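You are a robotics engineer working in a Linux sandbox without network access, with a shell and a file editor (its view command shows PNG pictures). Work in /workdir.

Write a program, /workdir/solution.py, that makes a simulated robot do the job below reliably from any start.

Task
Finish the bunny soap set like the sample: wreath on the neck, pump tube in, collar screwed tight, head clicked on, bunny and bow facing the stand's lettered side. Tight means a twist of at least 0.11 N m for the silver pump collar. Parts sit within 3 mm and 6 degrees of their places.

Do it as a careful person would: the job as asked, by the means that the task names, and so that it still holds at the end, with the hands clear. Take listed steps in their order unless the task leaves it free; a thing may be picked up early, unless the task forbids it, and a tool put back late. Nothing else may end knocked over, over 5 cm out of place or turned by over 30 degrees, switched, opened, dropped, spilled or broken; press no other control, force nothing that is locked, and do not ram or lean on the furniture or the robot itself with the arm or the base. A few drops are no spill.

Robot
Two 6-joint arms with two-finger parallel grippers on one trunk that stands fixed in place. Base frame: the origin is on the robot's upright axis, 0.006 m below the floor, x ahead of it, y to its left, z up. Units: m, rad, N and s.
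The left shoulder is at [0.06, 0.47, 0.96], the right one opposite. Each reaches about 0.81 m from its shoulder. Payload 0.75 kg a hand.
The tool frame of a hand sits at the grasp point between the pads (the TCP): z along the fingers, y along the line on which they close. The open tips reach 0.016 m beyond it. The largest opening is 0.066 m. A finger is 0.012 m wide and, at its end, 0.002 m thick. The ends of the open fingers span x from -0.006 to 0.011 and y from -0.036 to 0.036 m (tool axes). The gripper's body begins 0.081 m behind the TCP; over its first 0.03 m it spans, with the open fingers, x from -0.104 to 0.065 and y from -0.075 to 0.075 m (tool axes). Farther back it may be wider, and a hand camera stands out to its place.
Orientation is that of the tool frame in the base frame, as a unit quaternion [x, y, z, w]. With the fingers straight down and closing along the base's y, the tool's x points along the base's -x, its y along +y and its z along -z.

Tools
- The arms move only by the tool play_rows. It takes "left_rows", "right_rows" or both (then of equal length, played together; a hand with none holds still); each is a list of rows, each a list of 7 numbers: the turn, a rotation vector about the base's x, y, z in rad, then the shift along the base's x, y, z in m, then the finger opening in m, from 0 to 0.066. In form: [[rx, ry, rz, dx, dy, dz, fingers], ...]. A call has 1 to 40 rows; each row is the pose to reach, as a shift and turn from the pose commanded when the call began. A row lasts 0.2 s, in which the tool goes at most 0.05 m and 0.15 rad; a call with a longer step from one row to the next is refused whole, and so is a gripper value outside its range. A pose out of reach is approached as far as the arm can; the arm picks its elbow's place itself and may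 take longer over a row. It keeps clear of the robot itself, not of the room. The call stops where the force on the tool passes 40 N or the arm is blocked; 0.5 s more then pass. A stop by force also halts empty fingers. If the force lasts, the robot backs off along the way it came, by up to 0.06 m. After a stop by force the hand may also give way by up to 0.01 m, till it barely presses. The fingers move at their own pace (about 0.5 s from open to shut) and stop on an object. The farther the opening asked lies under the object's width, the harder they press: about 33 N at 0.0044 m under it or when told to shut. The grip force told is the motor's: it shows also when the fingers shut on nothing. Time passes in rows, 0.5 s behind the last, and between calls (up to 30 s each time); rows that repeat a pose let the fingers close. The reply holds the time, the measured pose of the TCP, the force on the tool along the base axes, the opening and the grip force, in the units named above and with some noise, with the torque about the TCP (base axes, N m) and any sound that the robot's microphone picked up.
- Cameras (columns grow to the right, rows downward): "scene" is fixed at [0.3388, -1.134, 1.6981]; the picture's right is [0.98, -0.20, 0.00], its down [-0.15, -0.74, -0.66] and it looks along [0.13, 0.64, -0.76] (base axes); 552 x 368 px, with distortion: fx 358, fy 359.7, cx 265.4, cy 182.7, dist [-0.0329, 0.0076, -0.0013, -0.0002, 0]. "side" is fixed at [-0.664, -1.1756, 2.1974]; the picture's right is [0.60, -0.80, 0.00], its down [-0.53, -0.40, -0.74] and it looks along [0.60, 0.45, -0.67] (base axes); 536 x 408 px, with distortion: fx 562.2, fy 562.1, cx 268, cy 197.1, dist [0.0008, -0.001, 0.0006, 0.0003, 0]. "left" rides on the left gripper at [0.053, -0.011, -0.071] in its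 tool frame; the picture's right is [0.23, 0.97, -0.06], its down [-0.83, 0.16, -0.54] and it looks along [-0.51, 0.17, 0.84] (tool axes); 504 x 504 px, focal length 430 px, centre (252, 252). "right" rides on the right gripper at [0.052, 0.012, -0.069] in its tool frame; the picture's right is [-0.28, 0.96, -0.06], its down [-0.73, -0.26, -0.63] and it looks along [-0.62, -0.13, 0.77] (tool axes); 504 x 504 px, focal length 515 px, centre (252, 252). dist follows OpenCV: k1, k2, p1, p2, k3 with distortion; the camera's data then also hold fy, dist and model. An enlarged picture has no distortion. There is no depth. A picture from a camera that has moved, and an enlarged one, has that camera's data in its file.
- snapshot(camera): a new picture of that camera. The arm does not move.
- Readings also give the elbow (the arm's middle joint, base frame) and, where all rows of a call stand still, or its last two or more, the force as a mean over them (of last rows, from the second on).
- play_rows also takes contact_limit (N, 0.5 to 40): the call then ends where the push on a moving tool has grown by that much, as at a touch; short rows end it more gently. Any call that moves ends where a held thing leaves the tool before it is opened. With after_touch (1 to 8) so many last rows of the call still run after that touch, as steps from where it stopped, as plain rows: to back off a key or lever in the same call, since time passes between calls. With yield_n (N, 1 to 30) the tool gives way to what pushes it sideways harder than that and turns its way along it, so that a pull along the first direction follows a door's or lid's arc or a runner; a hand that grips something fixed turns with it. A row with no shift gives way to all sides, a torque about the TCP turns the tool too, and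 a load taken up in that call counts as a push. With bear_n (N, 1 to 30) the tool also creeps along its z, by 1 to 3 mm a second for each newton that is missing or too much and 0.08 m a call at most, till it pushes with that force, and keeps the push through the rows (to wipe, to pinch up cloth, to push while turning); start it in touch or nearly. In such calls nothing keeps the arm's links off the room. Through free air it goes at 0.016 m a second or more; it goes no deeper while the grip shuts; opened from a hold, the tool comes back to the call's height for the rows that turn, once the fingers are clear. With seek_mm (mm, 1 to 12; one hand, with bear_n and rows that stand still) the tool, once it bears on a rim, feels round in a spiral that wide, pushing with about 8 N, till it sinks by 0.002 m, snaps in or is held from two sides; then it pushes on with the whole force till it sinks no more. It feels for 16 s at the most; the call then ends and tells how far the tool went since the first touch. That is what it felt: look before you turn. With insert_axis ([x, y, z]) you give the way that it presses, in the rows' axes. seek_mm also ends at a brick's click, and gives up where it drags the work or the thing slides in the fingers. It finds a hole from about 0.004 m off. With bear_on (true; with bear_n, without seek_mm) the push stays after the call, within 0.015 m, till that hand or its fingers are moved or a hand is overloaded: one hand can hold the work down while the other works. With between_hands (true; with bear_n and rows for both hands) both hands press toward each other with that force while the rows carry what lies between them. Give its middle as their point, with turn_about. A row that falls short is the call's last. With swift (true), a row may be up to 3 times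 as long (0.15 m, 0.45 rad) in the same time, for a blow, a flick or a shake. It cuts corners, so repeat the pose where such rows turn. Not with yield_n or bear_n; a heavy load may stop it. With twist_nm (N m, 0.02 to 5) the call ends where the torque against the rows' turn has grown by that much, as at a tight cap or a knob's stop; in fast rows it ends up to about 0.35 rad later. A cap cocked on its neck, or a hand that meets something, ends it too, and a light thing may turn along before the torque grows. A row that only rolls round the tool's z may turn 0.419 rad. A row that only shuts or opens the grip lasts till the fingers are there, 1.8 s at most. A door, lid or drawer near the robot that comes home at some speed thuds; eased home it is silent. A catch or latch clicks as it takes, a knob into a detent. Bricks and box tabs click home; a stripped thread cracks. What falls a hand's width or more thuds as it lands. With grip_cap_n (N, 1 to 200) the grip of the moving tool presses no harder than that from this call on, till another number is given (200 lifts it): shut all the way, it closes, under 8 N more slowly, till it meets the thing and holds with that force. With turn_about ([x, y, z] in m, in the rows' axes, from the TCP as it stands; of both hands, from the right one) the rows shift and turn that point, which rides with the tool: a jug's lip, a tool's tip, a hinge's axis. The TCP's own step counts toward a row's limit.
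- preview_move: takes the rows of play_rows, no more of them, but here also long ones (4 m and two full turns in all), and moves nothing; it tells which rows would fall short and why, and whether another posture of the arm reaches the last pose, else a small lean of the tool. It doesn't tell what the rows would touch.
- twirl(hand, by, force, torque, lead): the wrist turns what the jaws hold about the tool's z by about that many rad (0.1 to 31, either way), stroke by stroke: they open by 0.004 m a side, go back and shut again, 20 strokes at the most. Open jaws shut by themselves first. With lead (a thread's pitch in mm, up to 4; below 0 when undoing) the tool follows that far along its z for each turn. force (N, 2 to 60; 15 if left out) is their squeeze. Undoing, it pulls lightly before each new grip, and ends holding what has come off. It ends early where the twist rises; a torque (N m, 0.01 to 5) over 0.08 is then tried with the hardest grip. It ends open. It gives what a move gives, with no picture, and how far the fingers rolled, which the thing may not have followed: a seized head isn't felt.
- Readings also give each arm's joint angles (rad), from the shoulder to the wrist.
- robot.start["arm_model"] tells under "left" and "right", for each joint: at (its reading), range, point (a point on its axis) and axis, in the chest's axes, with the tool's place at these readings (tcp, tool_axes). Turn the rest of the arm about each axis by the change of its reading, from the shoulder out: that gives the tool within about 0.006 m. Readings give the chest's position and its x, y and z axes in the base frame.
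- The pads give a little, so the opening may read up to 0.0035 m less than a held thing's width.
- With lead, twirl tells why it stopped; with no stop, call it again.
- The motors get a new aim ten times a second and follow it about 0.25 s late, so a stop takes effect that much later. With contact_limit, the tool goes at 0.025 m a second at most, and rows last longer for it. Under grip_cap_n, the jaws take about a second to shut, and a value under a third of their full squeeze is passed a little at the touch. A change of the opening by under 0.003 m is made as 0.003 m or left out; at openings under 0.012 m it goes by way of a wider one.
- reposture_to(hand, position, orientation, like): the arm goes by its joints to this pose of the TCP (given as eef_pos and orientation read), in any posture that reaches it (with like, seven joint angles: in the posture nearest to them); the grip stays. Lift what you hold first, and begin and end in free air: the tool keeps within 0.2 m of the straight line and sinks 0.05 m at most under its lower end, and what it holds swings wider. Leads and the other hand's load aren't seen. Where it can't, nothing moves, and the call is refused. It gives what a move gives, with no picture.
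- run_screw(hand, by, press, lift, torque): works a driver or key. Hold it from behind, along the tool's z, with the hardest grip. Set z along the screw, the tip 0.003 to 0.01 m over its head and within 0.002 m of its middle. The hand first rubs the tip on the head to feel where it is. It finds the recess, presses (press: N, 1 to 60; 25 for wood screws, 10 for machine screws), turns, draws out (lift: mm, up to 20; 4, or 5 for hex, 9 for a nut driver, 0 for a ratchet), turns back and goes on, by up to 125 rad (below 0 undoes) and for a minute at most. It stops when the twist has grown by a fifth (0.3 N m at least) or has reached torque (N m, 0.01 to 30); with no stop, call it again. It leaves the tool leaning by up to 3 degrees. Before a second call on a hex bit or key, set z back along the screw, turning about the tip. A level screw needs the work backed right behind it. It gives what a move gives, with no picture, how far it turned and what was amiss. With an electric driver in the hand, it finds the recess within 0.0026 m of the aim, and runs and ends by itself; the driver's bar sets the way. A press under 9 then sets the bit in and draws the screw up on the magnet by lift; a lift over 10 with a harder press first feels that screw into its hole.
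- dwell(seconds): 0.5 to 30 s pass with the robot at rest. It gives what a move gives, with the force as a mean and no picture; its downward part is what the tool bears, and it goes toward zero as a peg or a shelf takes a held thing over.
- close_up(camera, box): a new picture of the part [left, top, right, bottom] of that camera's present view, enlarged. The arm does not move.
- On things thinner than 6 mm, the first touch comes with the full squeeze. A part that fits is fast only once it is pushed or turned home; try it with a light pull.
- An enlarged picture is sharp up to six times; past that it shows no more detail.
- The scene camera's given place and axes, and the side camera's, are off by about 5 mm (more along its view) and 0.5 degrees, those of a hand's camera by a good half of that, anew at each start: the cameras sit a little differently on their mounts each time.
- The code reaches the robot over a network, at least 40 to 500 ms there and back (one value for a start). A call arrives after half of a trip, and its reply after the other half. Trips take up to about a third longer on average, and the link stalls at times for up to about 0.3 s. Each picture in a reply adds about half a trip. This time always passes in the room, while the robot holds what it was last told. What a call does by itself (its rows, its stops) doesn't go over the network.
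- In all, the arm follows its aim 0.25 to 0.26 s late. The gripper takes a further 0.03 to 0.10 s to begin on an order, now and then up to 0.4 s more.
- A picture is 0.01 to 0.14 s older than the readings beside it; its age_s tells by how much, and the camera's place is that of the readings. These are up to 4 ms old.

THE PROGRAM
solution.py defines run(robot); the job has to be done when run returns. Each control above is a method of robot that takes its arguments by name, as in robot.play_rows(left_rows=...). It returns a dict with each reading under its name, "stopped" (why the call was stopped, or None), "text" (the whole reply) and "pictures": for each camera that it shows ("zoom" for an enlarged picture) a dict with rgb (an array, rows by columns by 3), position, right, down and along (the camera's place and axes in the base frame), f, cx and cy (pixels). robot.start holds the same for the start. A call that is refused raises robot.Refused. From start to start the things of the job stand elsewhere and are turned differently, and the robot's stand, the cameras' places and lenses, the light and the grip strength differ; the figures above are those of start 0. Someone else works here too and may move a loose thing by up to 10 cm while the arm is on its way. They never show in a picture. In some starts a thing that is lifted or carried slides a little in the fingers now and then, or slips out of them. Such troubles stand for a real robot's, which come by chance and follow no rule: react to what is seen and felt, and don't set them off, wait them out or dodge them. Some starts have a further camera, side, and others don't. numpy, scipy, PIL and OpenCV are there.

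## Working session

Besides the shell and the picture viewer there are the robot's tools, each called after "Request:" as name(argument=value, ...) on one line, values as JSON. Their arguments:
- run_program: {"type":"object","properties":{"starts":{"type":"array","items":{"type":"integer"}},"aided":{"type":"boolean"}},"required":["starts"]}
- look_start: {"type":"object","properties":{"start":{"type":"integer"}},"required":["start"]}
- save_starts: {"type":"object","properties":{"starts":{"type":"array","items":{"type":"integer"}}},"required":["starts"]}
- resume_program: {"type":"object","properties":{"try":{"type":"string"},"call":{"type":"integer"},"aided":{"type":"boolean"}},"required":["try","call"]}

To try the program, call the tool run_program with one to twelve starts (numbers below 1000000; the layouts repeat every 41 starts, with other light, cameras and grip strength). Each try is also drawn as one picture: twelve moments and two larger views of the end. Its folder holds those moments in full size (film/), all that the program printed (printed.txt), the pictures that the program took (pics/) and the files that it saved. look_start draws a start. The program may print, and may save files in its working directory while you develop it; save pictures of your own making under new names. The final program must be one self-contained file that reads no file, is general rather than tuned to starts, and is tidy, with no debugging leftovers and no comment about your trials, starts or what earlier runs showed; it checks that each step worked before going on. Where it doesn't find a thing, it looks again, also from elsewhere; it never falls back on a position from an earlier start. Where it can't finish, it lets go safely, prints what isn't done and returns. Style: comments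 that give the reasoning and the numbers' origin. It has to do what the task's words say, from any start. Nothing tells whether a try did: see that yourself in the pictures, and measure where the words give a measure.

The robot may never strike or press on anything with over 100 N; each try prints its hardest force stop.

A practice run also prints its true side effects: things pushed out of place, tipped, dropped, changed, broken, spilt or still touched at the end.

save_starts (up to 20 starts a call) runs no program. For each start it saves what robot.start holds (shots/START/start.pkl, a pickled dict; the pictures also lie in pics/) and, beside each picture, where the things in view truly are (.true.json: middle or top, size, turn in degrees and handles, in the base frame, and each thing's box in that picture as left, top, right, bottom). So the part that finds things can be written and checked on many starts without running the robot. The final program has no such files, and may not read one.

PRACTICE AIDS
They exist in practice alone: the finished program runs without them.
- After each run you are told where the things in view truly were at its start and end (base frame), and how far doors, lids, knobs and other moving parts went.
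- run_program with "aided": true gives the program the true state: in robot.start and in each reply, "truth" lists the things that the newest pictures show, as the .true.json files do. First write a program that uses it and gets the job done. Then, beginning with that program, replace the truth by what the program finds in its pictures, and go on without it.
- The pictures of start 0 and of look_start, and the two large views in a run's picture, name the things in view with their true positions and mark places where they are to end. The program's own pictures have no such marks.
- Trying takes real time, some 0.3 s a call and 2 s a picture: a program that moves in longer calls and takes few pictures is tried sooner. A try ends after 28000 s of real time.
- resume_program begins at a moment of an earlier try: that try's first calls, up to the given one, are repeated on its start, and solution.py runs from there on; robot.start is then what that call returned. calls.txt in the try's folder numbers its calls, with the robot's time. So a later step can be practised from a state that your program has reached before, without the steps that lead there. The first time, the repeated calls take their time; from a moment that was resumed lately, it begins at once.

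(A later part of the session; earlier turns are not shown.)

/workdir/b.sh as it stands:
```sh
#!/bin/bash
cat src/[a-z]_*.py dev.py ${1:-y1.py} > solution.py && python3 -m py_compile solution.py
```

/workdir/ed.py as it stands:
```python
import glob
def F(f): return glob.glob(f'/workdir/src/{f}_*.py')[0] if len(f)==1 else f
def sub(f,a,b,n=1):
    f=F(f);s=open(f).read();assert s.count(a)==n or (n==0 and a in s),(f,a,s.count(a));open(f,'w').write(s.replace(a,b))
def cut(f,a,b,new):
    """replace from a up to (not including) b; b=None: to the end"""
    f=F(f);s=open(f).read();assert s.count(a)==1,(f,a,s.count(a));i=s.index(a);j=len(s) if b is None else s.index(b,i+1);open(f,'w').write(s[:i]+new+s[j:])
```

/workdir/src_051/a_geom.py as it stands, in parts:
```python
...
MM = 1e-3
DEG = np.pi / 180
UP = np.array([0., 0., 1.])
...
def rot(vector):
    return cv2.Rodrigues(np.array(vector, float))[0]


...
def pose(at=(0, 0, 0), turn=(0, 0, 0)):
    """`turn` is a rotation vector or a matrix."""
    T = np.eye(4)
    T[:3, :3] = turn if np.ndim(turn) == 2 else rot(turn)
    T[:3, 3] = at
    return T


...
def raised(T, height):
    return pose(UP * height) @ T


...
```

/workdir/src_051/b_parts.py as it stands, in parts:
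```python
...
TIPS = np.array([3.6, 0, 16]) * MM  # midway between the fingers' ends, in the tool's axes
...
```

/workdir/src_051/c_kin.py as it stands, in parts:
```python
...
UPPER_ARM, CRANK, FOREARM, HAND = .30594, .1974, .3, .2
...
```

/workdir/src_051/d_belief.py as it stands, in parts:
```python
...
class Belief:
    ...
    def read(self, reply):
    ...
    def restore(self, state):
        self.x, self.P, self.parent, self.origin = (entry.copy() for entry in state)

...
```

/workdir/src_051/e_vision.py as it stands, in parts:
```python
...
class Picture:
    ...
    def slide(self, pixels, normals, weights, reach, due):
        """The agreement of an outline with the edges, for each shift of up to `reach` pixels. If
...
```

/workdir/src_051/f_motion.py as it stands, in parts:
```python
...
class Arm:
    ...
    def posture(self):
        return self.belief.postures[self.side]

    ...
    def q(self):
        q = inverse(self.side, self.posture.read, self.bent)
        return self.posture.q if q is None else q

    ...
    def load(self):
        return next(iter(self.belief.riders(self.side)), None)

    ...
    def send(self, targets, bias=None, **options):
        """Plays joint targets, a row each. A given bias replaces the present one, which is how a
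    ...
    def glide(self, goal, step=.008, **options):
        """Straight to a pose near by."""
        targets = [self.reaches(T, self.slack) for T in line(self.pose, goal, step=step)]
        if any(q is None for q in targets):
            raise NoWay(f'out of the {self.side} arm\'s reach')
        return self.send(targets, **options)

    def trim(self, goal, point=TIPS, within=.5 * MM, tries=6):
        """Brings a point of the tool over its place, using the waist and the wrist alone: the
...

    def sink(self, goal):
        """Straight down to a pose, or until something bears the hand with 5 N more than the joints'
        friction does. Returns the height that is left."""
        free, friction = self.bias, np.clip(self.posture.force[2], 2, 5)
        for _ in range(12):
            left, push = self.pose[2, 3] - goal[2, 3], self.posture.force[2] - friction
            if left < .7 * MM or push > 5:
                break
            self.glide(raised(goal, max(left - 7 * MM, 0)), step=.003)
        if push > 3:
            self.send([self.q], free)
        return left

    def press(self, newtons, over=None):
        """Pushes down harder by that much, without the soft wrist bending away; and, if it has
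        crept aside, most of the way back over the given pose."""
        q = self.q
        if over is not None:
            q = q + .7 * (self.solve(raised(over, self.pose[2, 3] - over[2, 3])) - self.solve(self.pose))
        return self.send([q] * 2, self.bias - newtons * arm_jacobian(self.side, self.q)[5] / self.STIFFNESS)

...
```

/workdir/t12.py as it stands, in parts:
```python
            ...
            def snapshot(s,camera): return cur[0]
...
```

```bash
cd /workdir && cat > hs.py <<'E'
# head placements in all aided runs: believed height left at each sink, and true depth below the stem's top
import glob,re,pickle,numpy as np,sys
for f in sorted(glob.glob('runs/0[2-9][0-9]_start*/dev.txt')):
    if f[5:8]<'028': continue
    L=open(f).read().split('\n');on=False;rows=[]
    for l in L:
        if '> place' in l: on=' head bottle' in l
        if '> release' in l or '> recover' in l: on=False
        if on and '< sink' in l: rows.append((int(l.split()[0]),float(l.split('=')[1])*1e3))
    if not rows: continue
    try: d=pickle.load(open(f[:-7]+'log.pkl','rb'))
    except Exception: continue
    o=[]
    for k,left in dict(rows).items():
        if k>len(d['log']): continue
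        T={t['name']:t for t in d['log'][k-1][2].get('truth') or []};h,t=T.get('silver pump head'),T.get('white pump tube');r=d['log'][k-1][2]
        o.append(f"{left:.1f}"+(f"({(t['foot_top_z'][1]-h['foot_top_z'][0])*1e3:.0f})" if h and t else ''))
    print(f[5:8]+'/'+f.split('start')[1][:-8],*o,end=' ; ')
E
python3 hs.py; sed -n 1,127p src/b_parts.py
```

```text
028/46 0.2(5) ; 028/52 1.1(6) 0.9(6) ; 029/53 4.6 0.8 0.6 ; 029/54 0.3(5) ; 029/55 2.6(7) 0.4(9) ; 029/58 0.5(6) ; 029/59 1.6(4) 0.3(6) ; 030/42 0.5(6) ; 030/45 1.5(6) 0.3(7) ; 030/51 1.4(7) 0.9(7) ; 030/56 1.5(6) 1.2(5) ; 030/57 1.9(4) 0.4(5) ; 030/60 0.6(6) ; 032/84 1.8(4) 1.1(5) ; 032/85 3.2(3) 5.1(0) 0.7(4) 0.6(5) ; 032/87 3.9(6) 0.4(7) ; 032/88 1.7(5) 0.6(6) ; 032/89 1.4(6) 0.2(7) ; 032/90 5.2(0) 3.7(2) 0.8(4) 0.7(4) ; 032/91 1.0(6) 0.8(6) ; 033/41 2.6(4) 1.5(5) ; 033/86 4.1(2) 0.7(6) 0.7(6) ; 033/88 0.4(6) ; 033/91 3.8(2) 1.5(5) 0.7(6) ; 033/92 0.2(10) ; 033/93 2.5(4) 0.7(5) ; 033/94 0.3(5) ; 033/99 0.4(6) ; 034/100 -0.1(6) ; 034/101 0.3(6) ; 034/124 0.9(5) 0.6(5) ; 034/41 0.6(5) ; 034/95 0.4(6) 0.0(6) ; 034/96 1.5(3) 0.6(4) 4.4(2) 4.3(2) 2.3(4) 2.1(4) ; 034/97 4.2(2) 1.0(5) 0.9(5) ; 034/98 1.9(5) 0.7(6) ; 035/125 1.5(5) 0.1(6) 0.6(6) ; 035/128 2.5(5) 0.6(8) 0.1(6) ; 035/129 2.3(3) 0.2(6) ; 035/131 0.3(6) ; 035/133 -0.2(10) 0.5(6) ; 036/130 0.5(5) ; 036/132 3.7(10) 0.3(6) ; 036/134 2.1(9) -0.0(18) ; 036/136 0.4(5) ; 036/137 0.4(6) ; 036/138 1.7(10) -0.0(12) ; 036/141 -0.2(6) ; 039/164 0.5(5) ; 039/165 0.0(5) ; 039/166 0.9(6) 0.7(6) ; 039/167 0.9(5) 1.0(5) ; 039/168 0.1(7) ; 039/169 2.3(4) 0.6(5) ; 039/170 0.7(6) ; 039/172 0.4(5) ; 040/171 1.0(7) 0.8(7) ; 040/173 6.1(1) 0.8(5) 0.3(6) ; 040/174 2.4(3) 2.0(4) ; 040/175 0.9(5) 0.8(6) ; 040/176 0.8 0.7 ; 040/180 1.8(4) 0.5(5) ; 040/181 0.5(6) ; 040/183 0.9(6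) 0.4(6) ; 042/26 4.2(3) 0.4(5) 0.4(5) ; 044/108 1.5(5) 0.4(5) ; 044/61 -0.1(12) ; 044/62 4.4(2) 3.4(3) 3.0(4) -0.6(4) ; 044/63 1.0(5) 0.6(5) ; 044/64 1.1(5) 0.3(6) ; 044/65 0.8(4) -0.1(6) ; 044/66 5.1(2) 0.4(9) ; 044/67 2.5(5) 1.3(6) ; 051/103 3.9(3) 4.3(1) 0.3(6) ; 051/208 4.1(2) 3.6(2) -1.5(-1) ; 051/210 1.3(7) 0.9(7) ; 051/216 1.1(4) 0.5(5) ; 051/217 4.7(2) 1.5(5) 0.7(5) ; 051/219 3.2(4) -0.0(3) ; 051/231 1.4(4) 0.6(5) ; 

# ----------------------------------------------------------------------------------------------
# The parts of this kind of set. The measures are photogrammetric, in mm at nominal size; one
# common factor, found in the pictures, gives the size of the set at hand.
# ----------------------------------------------------------------------------------------------

BELLY = smooth([(18.2, 18), (23.1, 26), (26.3, 34), (28.8, 42), (29.35, 50), (28.7, 62), (27.4, 75),
                (26.6, 86)])
ROSE = Turned([(1.5, 3.3), (3.6, 4.2), (5, 5.7), (5.5, 7.6), (5, 9.4), (3.6, 10.9), (1.5, 11.8)])
# The bunny's outline on the unrolled belly: mm round from the front, and height.
BUNNY = np.array([(-10.4, 53), (-8.4, 54.4), (-6, 54.8), (-7.6, 59.4), (-8, 64.8), (-11, 66), (-11.6, 68.4),
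                  (-10, 73), (-7.4, 76.4), (-7.8, 79.4), (-10.6, 81.2), (-9.8, 83.8), (-5.8, 85.4),
                  (0, 84.6), (2.6, 87.8), (7, 89), (4.6, 85), (10.4, 83.8), (8.6, 82), (1.4, 81.4),
                  (1.8, 75.4), (5.6, 69.4), (8.6, 64.4), (9.2, 58.4), (11.2, 56), (9.4, 52.8), (0.6, 52),
                  (-10.4, 53)])
BOTTLE_RECESS, SOAP_RECESS = -32.7, 33.3  # along the stand
STAND_TOP, PLINTH, NECK_TOP, HOLDER_TOP = 16., 22., 126., 120.
# As in the sample: what each part sits on, and where on it.
SEATS = {'wreath': ('bottle', (0, 0, 104)), 'tube': ('bottle', (0, 0, NECK_TOP)),
         'collar': ('bottle', (0, 0, 114.9)), 'bow': ('bottle', (0, 0, 130.9)),
         'head': ('bottle', (0, 0, 151.5)), 'soap': ('stand', (SOAP_RECESS, 0, 8.8)),
         'bottle': ('stand', (BOTTLE_RECESS, 0, 9.2))}


def on_belly(around, z):
    r, angle = np.interp(z, BELLY[:, 1], BELLY[:, 0]), around / 29
    return np.stack([r * np.sin(angle), -r * np.cos(angle), z], -1)


def bow_loop(side, inner_z, outer_z):
    t = np.linspace(.15, np.pi - .15, 17)
    out = np.sin(t)
    return np.c_[side * 21.05 * out, -14 - .9 * out + 6.66 * np.cos(t) * out ** .87,
                 inner_z + (outer_z - inner_z) * out]


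SHAPES = {
    'bottle': Shape(
        [(Turned(smooth([(19.8, 0), (21.8, 1.5), (22.2, 4), (21.7, 7), (20.7, 10), (18, 16)])), 1),
         (Turned(BELLY), 1),
         (Turned(smooth([(24, 88), (27.1, 91), (28.1, 94), (27.1, 97), (23.2, 100), (15.3, 103)])), 1),
         (Turned([(12.6, 103.7), (12.6, NECK_TOP)], bore=10.4), 1)],
        [(ring(12.6, NECK_TOP), .5), (ring(10.4, NECK_TOP), 1.5)]),
    'wreath': Shape(
        [(Turned([(26.5, 0), (26.5, 2)], bore=13.65), 0)]
        + [(Placed(ROSE, about_z(k * 40 * DEG) @ pose((23.74, 0, 0))), .5) for k in range(9)],
        [(ring(13.65, 2), 1), (ring(13.65, 0), .3)]),
    'tube': Shape(
        [(Turned([(12.2, 0), (12.2, 2)]), 1), (Turned([(7.4, 2), (7.4, 14.5), (5.85, 16)]), .5),
         (Turned([(3.8, 16), (3.8, 36), (2.75, 37)]), 1), (Turned([(7, -28), (7, 0)]), .3),
         (Turned([(2.5, -114), (2.5, -28)]), 1)],
        [(ring(12.2, 2), .3), (ring(7.4, 14.5), .3), (ring(3.8, 36), .3)]),
    'collar': Shape(
        [(Turned([(16.56, 0), (16.56, 14.8), (15.34, 16)], bore=8), .3)],
        [(ring(8, 16), 1), (ring(15.34, 16), 1), (ring(16.56, 14.8), .3)]),
    'bow': Shape(
        [(Turned([(11.56, 0), (11.56, 9)], bore=8.1), 1)]
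        + [(Hull(bow_loop(side, 8.7, 14), bow_loop(side, 4.4, .1)), .7) for side in (-1, 1)],
        [(ring(8.1, 9), 1), (ring(11.56, 9), 1)] + [(bow_loop(side, 8.7, 14), .5) for side in (-1, 1)]),
    'head': Shape(
        [(Turned([(11.1, 0), (11.1, 15.3), (9.5, 17.7)]), .2),
         (Placed(Turned([(2.65, 10), (2.65, 34.1)]), pose((0, 0, 14.85), (0, 93 * DEG, 0))), .6),
         (Placed(Turned([(2.5, 0), (2.5, 8.3)]), pose((38.2, 0, 8.55), (0, -41 * DEG, 0))), .6)],
        [(ring(9.5, 17.7), 1)]),
    'soap': Shape(
        [(Turned(smooth([(20, 0), (23.7, 1.5), (25.1, 4), (25, 10), (25.1, 16), (22.9, 18.5), (22, 20)]),
                 oval=.709), 1)],
        [(ring(22, 20, ry=15.6), .3)]),
    'stand': Shape(
        [(Block(70.15, 38.15, 0, STAND_TOP, 12.4), .5)],
        [(rounded(70.15, 38.15, 12.4, STAND_TOP), 1), (ring(23.3, STAND_TOP, BOTTLE_RECESS), 1),
         (ring(26.5, STAND_TOP, SOAP_RECESS, ry=19.6), 1)]),
    'holder': Shape(
        [(Block(20.1, 20.1, 4, HOLDER_TOP, .3), 1), (Block(34, 34, 0, 3.2, .3), .3)],
        [(rounded(20.1, 20.1, .3, HOLDER_TOP), .5)]),
}
SHAPES['sample'] = Shape.joined(
    (Shape([(Block(75, 42.5, 0, PLINTH), .5)], [(rounded(75, 42.5, 1, PLINTH), .5)]), pose()),
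    (SHAPES['stand'], pose((0, 0, PLINTH))), (SHAPES['soap'], pose((SOAP_RECESS, 0, 31))),
    (SHAPES['bottle'], pose((BOTTLE_RECESS, 0, 31.7))),
    *[(SHAPES[name], pose((BOTTLE_RECESS, 0, 31.7)) @ pose(SEATS[name][1]))
      for name in ('wreath', 'collar', 'bow', 'head')])
# A bottle that has fallen over counts as a thing of its own, with its origin under the belly's grip.
# It lies on belly and shoulder, its top toward x.
BOTTLES = {'bottle', 'fallen bottle'}
BELLY_GRIP = 76
LYING = pose((0, 0, 28.8)) @ about_y(91 * DEG) @ pose(-UP * BELLY_GRIP)
SHAPES['fallen bottle'] = Shape.joined((Shape(SHAPES['bottle'].solids[:3]), LYING))


def drum(r, bottom, top, x=0.):
    return x, 0, r, r, r, bottom, top


# The room that each thing takes, for keeping clear of it. Boxes with rounded corners:
# middle x, y, half length, half width, corner radius, bottom, top.
BULK = {
    'bottle': [drum(22.2, 0, 26), drum(29.3, 26, 101), drum(12.6, 101, NECK_TOP)],
    'fallen bottle': [(-18, 0, 58, 29.5, 10, 0, 58), (67, 0, 27, 41, 20, 0, 70)],
    'wreath': [drum(29.5, 0, 12)],
    'tube': [drum(12.2, 0, 2), drum(7.4, -30, 16), drum(3.8, -114, 37)],
    'collar': [drum(16.7, 0, 16)],
    'bow': [drum(11.6, 0, 9), (0, -14.5, 21, 4, 4, 0, 14)],
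    'head': [drum(11.1, 0, 18), (22, 0, 19, 3, 3, 10, 18)],
    'soap': [(0, 0, 25, 17.7, 17.7, 0, 20)],
    'stand': [(0, 0, 70, 38, 12, 0, STAND_TOP)],
    'holder': [(0, 0, 20, 20, 1, 0, HOLDER_TOP), (0, 0, 34, 34, 1, 0, 4)],
    'sample': [(0, 0, 75, 43, 1, 0, 38), (33, 0, 25, 18, 18, 0, 51), drum(30, 0, 177, -33),
               (-18, 0, 27, 12, 12, 0, 201)],
}

TIPS = np.array([3.6, 0, 16]) * MM  # midway between the fingers' ends, in the tool's axes


def finger(side, opening, z, extra=0.):
    """A finger's cross-section at the tool's z (mm): a wedge, 10 by 1.5 mm at its tip."""
    back = (16 - z) / 30
    return [(x, side * (opening / MM / 2 + y), z)
            for x in (-1.4 - 10.5 * back - extra, 8.6 + 5.7 * back + extra)
            for y in (2.9 * back - extra, 1.5 + min(13.8 * back, 22) + extra)]


def finger_shape(opening):
    """The outer 30 mm of both fingers. Their roots only serve to hide the cut."""
    return Shape([(Hull(finger(side, opening, a, extra), finger(side, opening, b, extra)), weight)
                  for side in (-1, 1) for a, b, extra, weight in [(16, -14, 0, 1), (-13, -40, 1, 0)]])
```

```bash
cd /workdir && cat > /tmp/e.py <<'E'
from ed import *
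cut('f', "    def sink(self, goal):", "    def press(self", '''    def sink(self, goal, wiggles=0):
        """Straight down to a pose, or until something bears the hand with 5 N more than the joints'
        friction does, even after so many wiggles. Returns the height that is left."""
        free, friction = self.bias, np.clip(self.posture.force[2], 2, 5)
        for _ in range(12 + 2 * wiggles):
            left, push = self.pose[2, 3] - goal[2, 3], self.posture.force[2] - friction
            if left < .7 * MM or push > 5 and (left < 2 * MM or not wiggles):
                break
            if push > 5:
                self.wiggle()
                wiggles -= 1
            else:
                self.glide(raised(goal, max(left - 7 * MM, 0)), step=.003)
        if push > 3:
            self.send([self.q], free)
        return left

    def wiggle(self, radius=1.2 * MM):
        """The wrist takes the fingers' ends round a small circle, which lets a chamfer slide."""
        angles, tilt = np.arange(13) * 45 * DEG, radius / (HAND + TIPS[2])
        circle = np.outer(np.cos(angles) / np.sin(self.q[4]), np.eye(6)[3]) + np.outer(np.sin(angles), np.eye(6)[4])
        self.send([*(self.q + tilt * circle), self.q, self.q])

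''')
E
PYTHONPATH=. python3 /tmp/e.py; ls runs/051_start208/cp_*; cat > y8.sh <<'S'
#!/bin/bash
# y8.sh run dx dy : practice only; sets the held head off centre, then tries sinking and wiggling
cat > y8.py <<F
@harness
def run(robot):
    job = restore(robot, '$(ls /workdir/runs/$1/cp_head_on*)', Job); arm = job.arms['left']; arm.aim, arm.way, arm.opening = arm.q, np.zeros(6), 0.
    def show(tag):
        T = {t['name']: t for t in robot.snapshot(camera='left')['truth']}; h, t, b = T['silver pump head'], T['white pump tube'], T['small bunny bottle']
        c = np.array(h['centre'][:2]) * 1e3 - 14.75 * job.belief.mm * 1e3 * rot(UP * h['yaw'] * DEG)[:2, 0] - np.array(t['centre'][:2]) * 1e3
        print(tag, c.round(1), 'depth', round((t['foot_top_z'][1] - h['foot_top_z'][0]) * 1e3), 'F', arm.posture.force.round(), 'tilt', h['tilt'], b['tilt'], 'yaw', h['yaw'], b['yaw'])
        return (t['foot_top_z'][1] - h['foot_top_z'][0])
    d = show('start'); G = pose(($2 * MM, $3 * MM, 0)) @ arm.pose; arm.trim(G, within=.3 * MM); show('trim'); G = raised(G, d - 5.7 * MM)
    for w in (0, 0, 1, 2):
        left = arm.sink(G, w); show(f'w{w} left {left * 1e3:.1f}')
        if left < 2 * MM: break
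F
./b.sh y8.py
S
chmod +x y8.sh; ./y8.sh 051_start208 0 -1.3
```

```text
runs/051_start208/cp_bottle_within_.pkl
runs/051_start208/cp_bow_on.pkl
runs/051_start208/cp_collar_on.pkl
runs/051_start208/cp_collar_screwed.pkl
runs/051_start208/cp_head_on.pkl
runs/051_start208/cp_pump_tube_in.pkl
runs/051_start208/cp_wreath_on_the_.pkl
```

Request:
resume_program(try="051_start208", call=354, aided=true)

```text
start 208: the program ran to its end; ended at 598 s after 1 calls; force stops 0; side effects: set head is still touched; picture: runs/052_start208/film.png
truly, at the start (base frame, m): marble soap stand middle [0.428, 0.045, 0.77], turned 160.0 degrees; small bunny bottle middle [0.494, 0.203, 0.821], turned -44.0 degrees; paper rose wreath middle [0.327, -0.047, 0.768], turned 179.0 degrees; white pump tube middle [0.372, 0.276, 0.839], turned -128.0 degrees; purple satin bow middle [0.323, 0.037, 0.769], turned 113.0 degrees; oval guest soap middle [0.407, 0.154, 0.772], turned 71.0 degrees; silver pump collar middle [0.484, 0.142, 0.77], turned -121.0 degrees; silver pump head middle [0.314, 0.157, 0.771], turned -130.0 degrees; tall pump holder middle [0.372, 0.276, 0.819], turned -90.0 degrees; sample soap set middle [0.436, -0.108, 0.856], turned -96.0 degrees; sealed sequin box middle [0.524, 0.416, 0.778], turned -40.0 degrees; paint bottle cap middle [0.659, 0.46, 0.996], turned -21.0 degrees; paint bottle middle [0.659, 0.46, 0.952], turned -21.0 degrees; black plastic tray middle [0.524, 0.416, 0.769], turned -40.0 degrees; glitter jar lid middle [0.486, 0.558, 0.877], turned -83.0 degrees; scalloped paper plate middle [0.635, 0.202, 0.812], turned -72.0 degrees
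truly, at the end (base frame, m): marble soap stand middle [0.428, 0.045, 0.77], turned 160.0 degrees; small bunny bottle middle [0.312, 0.098, 0.821], turned 32.0 degrees; paper rose wreath middle [0.312, 0.098, 0.864], turned -156.0 degrees; white pump tube middle [0.312, 0.097, 0.844], turned 66.0 degrees; purple satin bow middle [0.314, 0.095, 0.89], turned 32.0 degrees; oval guest soap middle [0.407, 0.154, 0.772], turned 71.0 degrees; silver pump collar middle [0.312, 0.098, 0.877], turned 149.0 degrees; silver pump head middle [0.324, 0.104, 0.925], turned 31.0 degrees; tall pump holder middle [0.372, 0.276, 0.819], turned -89.0 degrees; sample soap set middle [0.436, -0.108, 0.856], turned -96.0 degrees; scalloped paper plate middle [0.635, 0.202, 0.812], turned -72.0 degrees; wrapped napkin pack middle [0.662, 0.209, 0.809], turned -71.0 degrees; flat paintbrush middle [0.6, -0.102, 0.767], turned -12.0 degrees; sealed sequin box middle [0.524, 0.416, 0.778], turned -40.0 degrees; black plastic tray middle [0.524, 0.416, 0.769], turned -40.0 degrees; glue dish middle [0.662, -0.462, 0.773], turned 14.0 degrees
start [ 0.3 -0. ] depth -2 F [-1.  1. -0.] tilt 0 0 yaw 31.0 32.0
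Traceback (most recent call last):
  File "solution.py", line 2553, in run
    try: main(Spy(robot))
  File "solution.py", line 2566, in run
    d = show('start'); G = pose((0 * MM, -1.3 * MM, 0)) @ arm.pose; arm.trim(G, within=.3 * MM); show('trim'); G = raised(G, d - 5.7 * MM)
TypeError: _t() got an unexpected keyword argument 'within'
```

```bash
cd /workdir && sed -i 's/arm.trim(G, within=.3 \* MM)/arm.trim(G, TIPS, .3 * MM)/' y8.sh && ./y8.sh 051_start208 0 -1.3 && grep -n "def _t\|def _g\|def _s" -A3 dev.py | cut -c1-200
```

```text
75:def _t2(s, a):
76-    m = _tw(s, a); say('twist', round(a / DEG), m.side, m.heading * 15, round(PITCHES[m.pitch] / DEG), round(m.turn / DEG), round(m.cost, 1)); return m
77-Planner.twist = _t2
78-trace(Arm, 'sink', before=False)
--
81:def _t(s, goal, point=TIPS, *a):
82-    DEV['pt'] = point; n = DEV['n']; e = lat(s, goal); r = _trim(s, goal, point, *a); say(f'trim {e:.1f} {DEV["n"] - n} {lat(s, goal):.1f} q3 {s.q[2]:.2f}'); return r
83:def _g(s, goal, *a, **k):
84-    r = _glide(s, goal, *a, **k)
85-    if k.get('step') == .003: say(f'step {lat(s, goal):.1f} {(s.pose[2, 3] - goal[2, 3]) * 1e3:.1f}')
86-    return r
--
89:def _s(s, name, *a):
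90-    DEV['quiet'] = True; r = _seek(s, name, *a); DEV['quiet'] = False; say('seek', name, r, brief(s.belief.where(name)), round(yaw_of(s.belief.where(name)) / DEG)); return r
91-Scout.seek = _s
92-trace(Eyes, 'bunny', before=False); trace(Scout, 'view', before=False)
```

Request:
resume_program(try="051_start208", call=354, aided=true)

```text
start 208: the program ran to its end; ended at 616 s after 18 calls; force stops 0; side effects: set head is still touched; picture: runs/053_start208/film.png
truly, at the start (base frame, m): marble soap stand middle [0.428, 0.045, 0.77], turned 160.0 degrees; small bunny bottle middle [0.494, 0.203, 0.821], turned -44.0 degrees; paper rose wreath middle [0.327, -0.047, 0.768], turned 179.0 degrees; white pump tube middle [0.372, 0.276, 0.839], turned -128.0 degrees; purple satin bow middle [0.323, 0.037, 0.769], turned 113.0 degrees; oval guest soap middle [0.407, 0.154, 0.772], turned 71.0 degrees; silver pump collar middle [0.484, 0.142, 0.77], turned -121.0 degrees; silver pump head middle [0.314, 0.157, 0.771], turned -130.0 degrees; tall pump holder middle [0.372, 0.276, 0.819], turned -90.0 degrees; sample soap set middle [0.436, -0.108, 0.856], turned -96.0 degrees; sealed sequin box middle [0.524, 0.416, 0.778], turned -40.0 degrees; paint bottle cap middle [0.659, 0.46, 0.996], turned -21.0 degrees; paint bottle middle [0.659, 0.46, 0.952], turned -21.0 degrees; black plastic tray middle [0.524, 0.416, 0.769], turned -40.0 degrees; glitter jar lid middle [0.486, 0.558, 0.877], turned -83.0 degrees; scalloped paper plate middle [0.635, 0.202, 0.812], turned -72.0 degrees
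truly, at the end (base frame, m): marble soap stand middle [0.428, 0.045, 0.77], turned 160.0 degrees; small bunny bottle middle [0.312, 0.097, 0.821], turned 32.0 degrees; paper rose wreath middle [0.312, 0.097, 0.865], turned -156.0 degrees; white pump tube middle [0.312, 0.096, 0.844], turned 66.0 degrees; purple satin bow middle [0.315, 0.094, 0.89], turned 31.0 degrees; oval guest soap middle [0.407, 0.154, 0.772], turned 71.0 degrees; silver pump collar middle [0.312, 0.097, 0.877], turned 149.0 degrees; silver pump head middle [0.324, 0.103, 0.918], turned 30.0 degrees; tall pump holder middle [0.372, 0.276, 0.819], turned -89.0 degrees; sample soap set middle [0.436, -0.108, 0.856], turned -96.0 degrees; scalloped paper plate middle [0.635, 0.202, 0.812], turned -72.0 degrees; wrapped napkin pack middle [0.662, 0.209, 0.809], turned -71.0 degrees; flat paintbrush middle [0.6, -0.102, 0.767], turned -12.0 degrees; sealed sequin box middle [0.524, 0.416, 0.778], turned -40.0 degrees; black plastic tray middle [0.524, 0.416, 0.769], turned -40.0 degrees; marble paperweight middle [0.696, 0.241, 0.787], turned -96.0 degrees
start [ 0.3 -0. ] depth -2 F [-1.  1. -0.] tilt 0 0 yaw 31.0 32.0
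trim [ 0.3 -0. ] depth -2 F [-0.  2. -0.] tilt 1 0 yaw 31.0 32.0
w0 left 3.6 [-0.7 -1. ] depth 2 F [-2.  4.  8.] tilt 1 0 yaw 31.0 32.0
w0 left 3.5 [-0.7 -1. ] depth 2 F [-2.  3.  7.] tilt 0 0 yaw 31.0 32.0
w1 left -0.2 [0.2 0.2] depth 5 F [ 1. -1. 10.] tilt 2 0 yaw 30.0 32.0
```

```bash
cd /workdir && ./y8.sh 051_start208 1.8 0.3
```

```text
(no output)
```

Request:
resume_program(try="051_start208", call=354, aided=true)

```text
start 208: the program ran to its end; ended at 624 s after 23 calls; force stops 0; side effects: set head is still touched; picture: runs/054_start208/film.png
truly, at the start (base frame, m): marble soap stand middle [0.428, 0.045, 0.77], turned 160.0 degrees; small bunny bottle middle [0.494, 0.203, 0.821], turned -44.0 degrees; paper rose wreath middle [0.327, -0.047, 0.768], turned 179.0 degrees; white pump tube middle [0.372, 0.276, 0.839], turned -128.0 degrees; purple satin bow middle [0.323, 0.037, 0.769], turned 113.0 degrees; oval guest soap middle [0.407, 0.154, 0.772], turned 71.0 degrees; silver pump collar middle [0.484, 0.142, 0.77], turned -121.0 degrees; silver pump head middle [0.314, 0.157, 0.771], turned -130.0 degrees; tall pump holder middle [0.372, 0.276, 0.819], turned -90.0 degrees; sample soap set middle [0.436, -0.108, 0.856], turned -96.0 degrees; sealed sequin box middle [0.524, 0.416, 0.778], turned -40.0 degrees; paint bottle cap middle [0.659, 0.46, 0.996], turned -21.0 degrees; paint bottle middle [0.659, 0.46, 0.952], turned -21.0 degrees; black plastic tray middle [0.524, 0.416, 0.769], turned -40.0 degrees; glitter jar lid middle [0.486, 0.558, 0.877], turned -83.0 degrees; scalloped paper plate middle [0.635, 0.202, 0.812], turned -72.0 degrees
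truly, at the end (base frame, m): marble soap stand middle [0.428, 0.045, 0.77], turned 160.0 degrees; small bunny bottle middle [0.311, 0.097, 0.822], turned 30.0 degrees; paper rose wreath middle [0.31, 0.097, 0.865], turned -157.0 degrees; white pump tube middle [0.311, 0.096, 0.844], turned 64.0 degrees; purple satin bow middle [0.312, 0.093, 0.891], turned 30.0 degrees; oval guest soap middle [0.407, 0.154, 0.772], turned 71.0 degrees; silver pump collar middle [0.31, 0.096, 0.877], turned 148.0 degrees; silver pump head middle [0.325, 0.104, 0.915], turned 32.0 degrees; tall pump holder middle [0.372, 0.276, 0.819], turned -89.0 degrees; sample soap set middle [0.436, -0.108, 0.856], turned -96.0 degrees; scalloped paper plate middle [0.635, 0.202, 0.812], turned -72.0 degrees; wrapped napkin pack middle [0.662, 0.209, 0.809], turned -71.0 degrees; flat paintbrush middle [0.6, -0.102, 0.767], turned -12.0 degrees; sealed sequin box middle [0.524, 0.416, 0.778], turned -40.0 degrees; black plastic tray middle [0.524, 0.416, 0.769], turned -40.0 degrees; marble paperweight middle [0.696, 0.241, 0.787], turned -96.0 degrees
start [ 0.3 -0. ] depth -2 F [-1.  1. -0.] tilt 0 0 yaw 31.0 32.0
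trim [3.3 1. ] depth -2 F [0. 0. 0.] tilt 1 0 yaw 31.0 32.0
w0 left 4.2 [4.3 1. ] depth 6 F [ 2. -1.  8.] tilt 8 0 yaw 31.0 32.0
w0 left 3.9 [4.3 2. ] depth 9 F [-2.  4.  5.] tilt 12 0 yaw 31.0 31.0
w1 left 2.8 [4.3 1. ] depth 11 F [-1.  3.  6.] tilt 15 1 yaw 31.0 31.0
w2 left 1.4 [2.4 0.8] depth 18 F [ 3. -2.  8.] tilt 24 1 yaw 32.0 30.0
```

```bash
cd /workdir && ./y8.sh 051_start208 -1.0 1.2
```

```text
(no output)
```

Request:
resume_program(try="051_start208", call=354, aided=true)

```text
start 208: the program ran to its end; ended at 611 s after 15 calls; force stops 0; side effects: set head is still touched; picture: runs/055_start208/film.png
truly, at the start (base frame, m): marble soap stand middle [0.428, 0.045, 0.77], turned 160.0 degrees; small bunny bottle middle [0.494, 0.203, 0.821], turned -44.0 degrees; paper rose wreath middle [0.327, -0.047, 0.768], turned 179.0 degrees; white pump tube middle [0.372, 0.276, 0.839], turned -128.0 degrees; purple satin bow middle [0.323, 0.037, 0.769], turned 113.0 degrees; oval guest soap middle [0.407, 0.154, 0.772], turned 71.0 degrees; silver pump collar middle [0.484, 0.142, 0.77], turned -121.0 degrees; silver pump head middle [0.314, 0.157, 0.771], turned -130.0 degrees; tall pump holder middle [0.372, 0.276, 0.819], turned -90.0 degrees; sample soap set middle [0.436, -0.108, 0.856], turned -96.0 degrees; sealed sequin box middle [0.524, 0.416, 0.778], turned -40.0 degrees; paint bottle cap middle [0.659, 0.46, 0.996], turned -21.0 degrees; paint bottle middle [0.659, 0.46, 0.952], turned -21.0 degrees; black plastic tray middle [0.524, 0.416, 0.769], turned -40.0 degrees; glitter jar lid middle [0.486, 0.558, 0.877], turned -83.0 degrees; scalloped paper plate middle [0.635, 0.202, 0.812], turned -72.0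 degrees
truly, at the end (base frame, m): marble soap stand middle [0.428, 0.045, 0.77], turned 160.0 degrees; small bunny bottle middle [0.312, 0.098, 0.821], turned 32.0 degrees; paper rose wreath middle [0.312, 0.098, 0.864], turned -156.0 degrees; white pump tube middle [0.312, 0.097, 0.844], turned 66.0 degrees; purple satin bow middle [0.315, 0.095, 0.89], turned 32.0 degrees; oval guest soap middle [0.407, 0.154, 0.772], turned 71.0 degrees; silver pump collar middle [0.312, 0.098, 0.877], turned 149.0 degrees; silver pump head middle [0.324, 0.104, 0.918], turned 31.0 degrees; tall pump holder middle [0.372, 0.276, 0.819], turned -89.0 degrees; sample soap set middle [0.436, -0.108, 0.856], turned -96.0 degrees; scalloped paper plate middle [0.635, 0.202, 0.812], turned -72.0 degrees; wrapped napkin pack middle [0.662, 0.209, 0.809], turned -71.0 degrees; flat paintbrush middle [0.6, -0.102, 0.767], turned -12.0 degrees; sealed sequin box middle [0.524, 0.416, 0.778], turned -40.0 degrees; black plastic tray middle [0.524, 0.416, 0.769], turned -40.0 degrees; marble paperweight middle [0.696, 0.241, 0.787], turned -96.0 degrees
start [ 0.3 -0. ] depth -2 F [-1.  1. -0.] tilt 0 0 yaw 31.0 32.0
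trim [-0.7  1. ] depth -2 F [-1.  1. -0.] tilt 0 0 yaw 31.0 32.0
w0 left 3.7 [-0.7  1. ] depth 2 F [-2.  3.  8.] tilt 1 0 yaw 31.0 32.0
w0 left 0.6 [ 0.3 -0. ] depth 5 F [-0. -0.  8.] tilt 1 0 yaw 31.0 32.0
```

```bash
cd /workdir; for f in runs/0{39,40,44,51}_*/dev.txt; do grep -m1 "error (head)" $f | sed 's/.*= //' | tr '\n' ' '; done; echo; for n in wreath tube collar bow; do echo $n; for f in runs/0{39,40,44,51}_*/dev.txt; do grep -m1 "error ($n)" $f | sed 's/.*= (//;s/)//' | awk '{printf "%.1f/%.0f ",$1,$2}'; done; echo; done; cat src/d_belief.py
```

```text
(0.5986 1.769) (0.9867 1.238) (1.512 1.147) (0.8362 1.615) (0.3276 1.508) (1.034 0.2976) (1.163 1.282) (0.6916 0.9244) (0.8306 0.5597) (0.7944 0.6737) (2.405 0.9638) (1.189 2.761) (0.6865 3.106) (0.573 0.5346) (0.9059 1.401) (0.6097 1.329) (0.985 0.6657) (0.8008 7.783) (0.2903 1.309) (0.5927 1.055) (1.109 1.427) (0.6534 1.894) (1.183 3.963) (0.6883 1.269) (0.8002 3.003) (0.476 0.6467) (1.078 1.089) (0.6023 1.869) (2.596 0.7219) (1.157 0.4424) 
wreath
1.1/0 1.2/1 1.1/0 0.6/1 1.2/0 1.4/0 1.0/1 0.6/1 1.0/0 1.0/0 0.9/0 0.6/0 0.9/1 0.8/1 1.4/0 0.9/0 1.2/0 1.1/1 1.2/0 0.8/1 0.7/1 0.8/1 1.2/1 0.5/0 8.7/2 0.5/0 0.2/0 1.7/0 0.2/0 0.8/0 0.9/0 1.6/0 
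tube
1.6/1 0.9/0 1.3/0 0.5/0 0.5/0 0.7/0 0.3/0 0.4/0 0.8/0 0.7/0 0.6/0 0.8/0 0.6/0 0.8/0 0.9/0 0.7/0 1.5/2 0.7/0 0.6/1 1.0/1 0.8/0 0.3/0 0.2/0 1.3/1 0.5/0 1.4/0 1.2/0 0.5/0 0.5/0 0.7/0 0.7/1 
collar
1.1/0 0.6/0 1.9/0 0.1/0 0.9/1 1.8/0 2.6/0 0.2/0 0.4/0 0.9/0 0.7/0 1.4/0 0.8/0 0.3/0 1.6/0 1.0/0 0.5/0 1.7/0 0.8/0 0.4/0 0.0/0 0.8/0 0.6/0 0.9/0 0.3/0 0.5/0 1.3/0 1.2/0 2.4/0 2.2/0 0.7/0 
bow
1.0/0 0.6/2 1.1/1 0.3/0 0.7/0 1.0/1 1.1/1 1.1/1 0.9/0 0.5/1 1.0/0 0.4/1 1.0/0 0.5/0 0.5/1 0.9/0 0.8/1 0.1/0 1.0/1 1.0/1 0.6/0 0.2/0 0.8/0 0.5/1 1.3/0 0.8/0 0.8/1 0.9/1 0.4/0 1.0/0 0.7/1 


# ----------------------------------------------------------------------------------------------
# Where everything is: one Kalman filter for the things, the table and the arms' own errors
# ----------------------------------------------------------------------------------------------

def spread(tilt=0., turn=0., across=0., along=0.):
    """Standard deviations of a pose: degrees about x and y, about z; mm along x and y, along z."""
    return np.array([tilt * DEG, tilt * DEG, turn * DEG, across * MM, across * MM, along * MM])


def small(step):
    return pose(step[3:], step[:3])


class Belief:
    """The fits have about 1 mm of play, while the hands lie millimetres and degrees from their
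    readings. So each arm gets a shifted base, joint offsets, a shifted camera and a `flex` that
    fades as it moves on; every picture of a known part corrects these along with the part."""

    FLEX = spread(.07, .07, .25, .3)
    WORK = pose((.3, 0, .9))  # the base's error is counted about the middle of the work

    def __init__(self, start):
        self.x, self.P = np.zeros(0), np.zeros((0, 0))
        self.slots, self.parent, self.origin = {}, {}, {}
        self.ground = np.zeros((0, 2))  # outlines where parts have stood: between them is free table
        self.postures = {side: Posture(start, side) for side in SIGN}
        self.mounts = {side: inv(self.postures[side].read) @ camera_pose(start['pictures'][side])
                       for side in SIGN}
        self.add('size', [.05], 1.)
        self.add('table', [.008], .76)
        for side in SIGN:
            self.add(side + ' base', spread(.6, .5, 5, 5))
            self.add(side + ' joints', [.015, .015, .02, .045, .045, .045])
            self.add(side + ' mount', spread(.2, .2, 3, 6))
            self.add(side + ' flex', self.FLEX)
        for name in SHAPES:
            self.add(name, spread())
            self.forget(name)

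    def __getitem__(self, name):
        return self.x[self.slots[name]]

    def add(self, name, sigma, value=0.):
        self.slots[name] = slice(len(self.x), len(self.x) + len(sigma))
        self.x = np.r_[self.x, np.full(len(sigma), value)]
        self.P = block_diag(self.P, np.diag(np.square(sigma)))

    @property
    def mm(self):
        """Metres per nominal millimetre of the parts."""
        return self['size'][0] * MM

    @property
    def table(self):
        return self['table'][0]

    def up(self, height):
        return pose(UP * height * self.mm)

    def base(self, side):
        return self.WORK @ small(self[side + ' base']) @ pose(-self.WORK[:3, 3])

    def tool(self, posture):
        side = posture.side
        return (self.base(side) @ forward(side, posture.q + self[side + ' joints']) @ posture.finer
                @ small(self[side + ' flex']))

    def mount(self, side):
        return self.mounts[side] @ small(self[side + ' mount'])

    def camera(self, posture):
        return self.tool(posture) @ self.mount(posture.side)

    def where(self, name):
        """The true pose of a thing, of a hand ('left', 'right') or of the room (None)."""
        if name is None:
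            return np.eye(4)
        if name in SIGN:
            return self.tool(self.postures[name])
        return self.where(self.parent[name]) @ self.origin[name] @ small(self[name])

    def between(self, frame, name):
        return inv(self.where(frame)) @ self.where(name)

    def riders(self, name):
        """All that rides on a thing or in a hand."""
        direct = [other for other, parent in self.parent.items() if parent == name]
        return direct + [rider for other in direct for rider in self.riders(other)]

    def family(self, name):
        return [name] + self.riders(name)

    def read(self, reply):
        for side in SIGN:
            before, self.postures[side] = self.postures[side], Posture(reply, side)
            keep = np.exp(-norm((self.postures[side].q - before.q) * [1, 1, 1, 1, 1, .4]))
            slot = self.slots[side + ' flex']
            self.x[slot] *= keep
            self.P[slot] *= keep
            self.P[:, slot] *= keep
            self.P[slot, slot] += np.diag(self.FLEX ** 2) * (1 - keep ** 2)

    def save(self):
        return self.x.copy(), self.P.copy(), dict(self.parent), dict(self.origin)

    def restore(self, state):
        self.x, self.P, self.parent, self.origin = (entry.copy() for entry in state)

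    def slope(self, function):
        """How function() changes with the state."""
        value, x, columns = function(), self.x, []
        for step in np.eye(len(x)) * 1e-6:
            self.x = x + step
            columns.append((function() - value) / 1e-6)
        self.x = x
        return np.transpose(columns)

    def put(self, name, parent, function, sigma=spread()):
        """From now on `name` rides on `parent`, at the pose function(), give or take sigma."""
        T, slot = function(), self.slots[name]
        F = np.eye(len(self.x))
        F[slot] = self.slope(lambda: apart(np.eye(4), inv(T) @ function()))
        self.P = F @ self.P @ F.T
        self.x[slot], self.parent[name], self.origin[name] = 0, parent, T
        self.loosen(name, sigma)

    def hand_over(self, name, parent, sigma=spread()):
        self.put(name, parent, lambda: self.between(parent, name), sigma)

    def stand_on_table(self, name):
        self.put(name, None, lambda: pose((*self.where(name)[:2, 3], self.table), UP * yaw_of(self.where(name))),
                 spread(0, 3, 2, 0))

    def turn_axes(self, name, angle, staying):
        """A round thing's front turns out to lie elsewhere. Some riders stay as they were seen."""
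        for rider in staying:
            self.put(rider, name, lambda: about_z(-angle) @ self.between(name, rider))
        self.loosen(name, spread(), about_z(angle))

    def loosen(self, name, sigma, jump=None):
        """The thing may have moved by sigma, after a jump. In a hand, it pivots at the fingers' ends."""
        parent, slot, G = self.parent.get(name), self.slots[name], np.eye(6)
        if jump is not None:
            self.put(name, parent, lambda: self.between(parent, name) @ jump)
        if parent in SIGN:
            G[3:, :3] = np.cross(np.eye(3), moved(self.between(name, parent), TIPS))
        self.P[slot, slot] += G * np.square(sigma) @ G.T

    def forget(self, name):
        """What has not been found is kept behind the robot, where it is in nobody's way or view."""
        self.put(name, None, lambda: pose((-2, 0, 2)))

    def correct(self, slope, before, change, after):
        """Something with this slope and the covariance `before` was found off by `change`, and is
        now known with the covariance `after`."""
        gain = np.linalg.solve(before, slope @ self.P).T
        self.x = self.x + gain @ change
        self.P = self.P - gain @ (before - after) @ gain.T
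        self.P = (self.P + self.P.T) / 2
```

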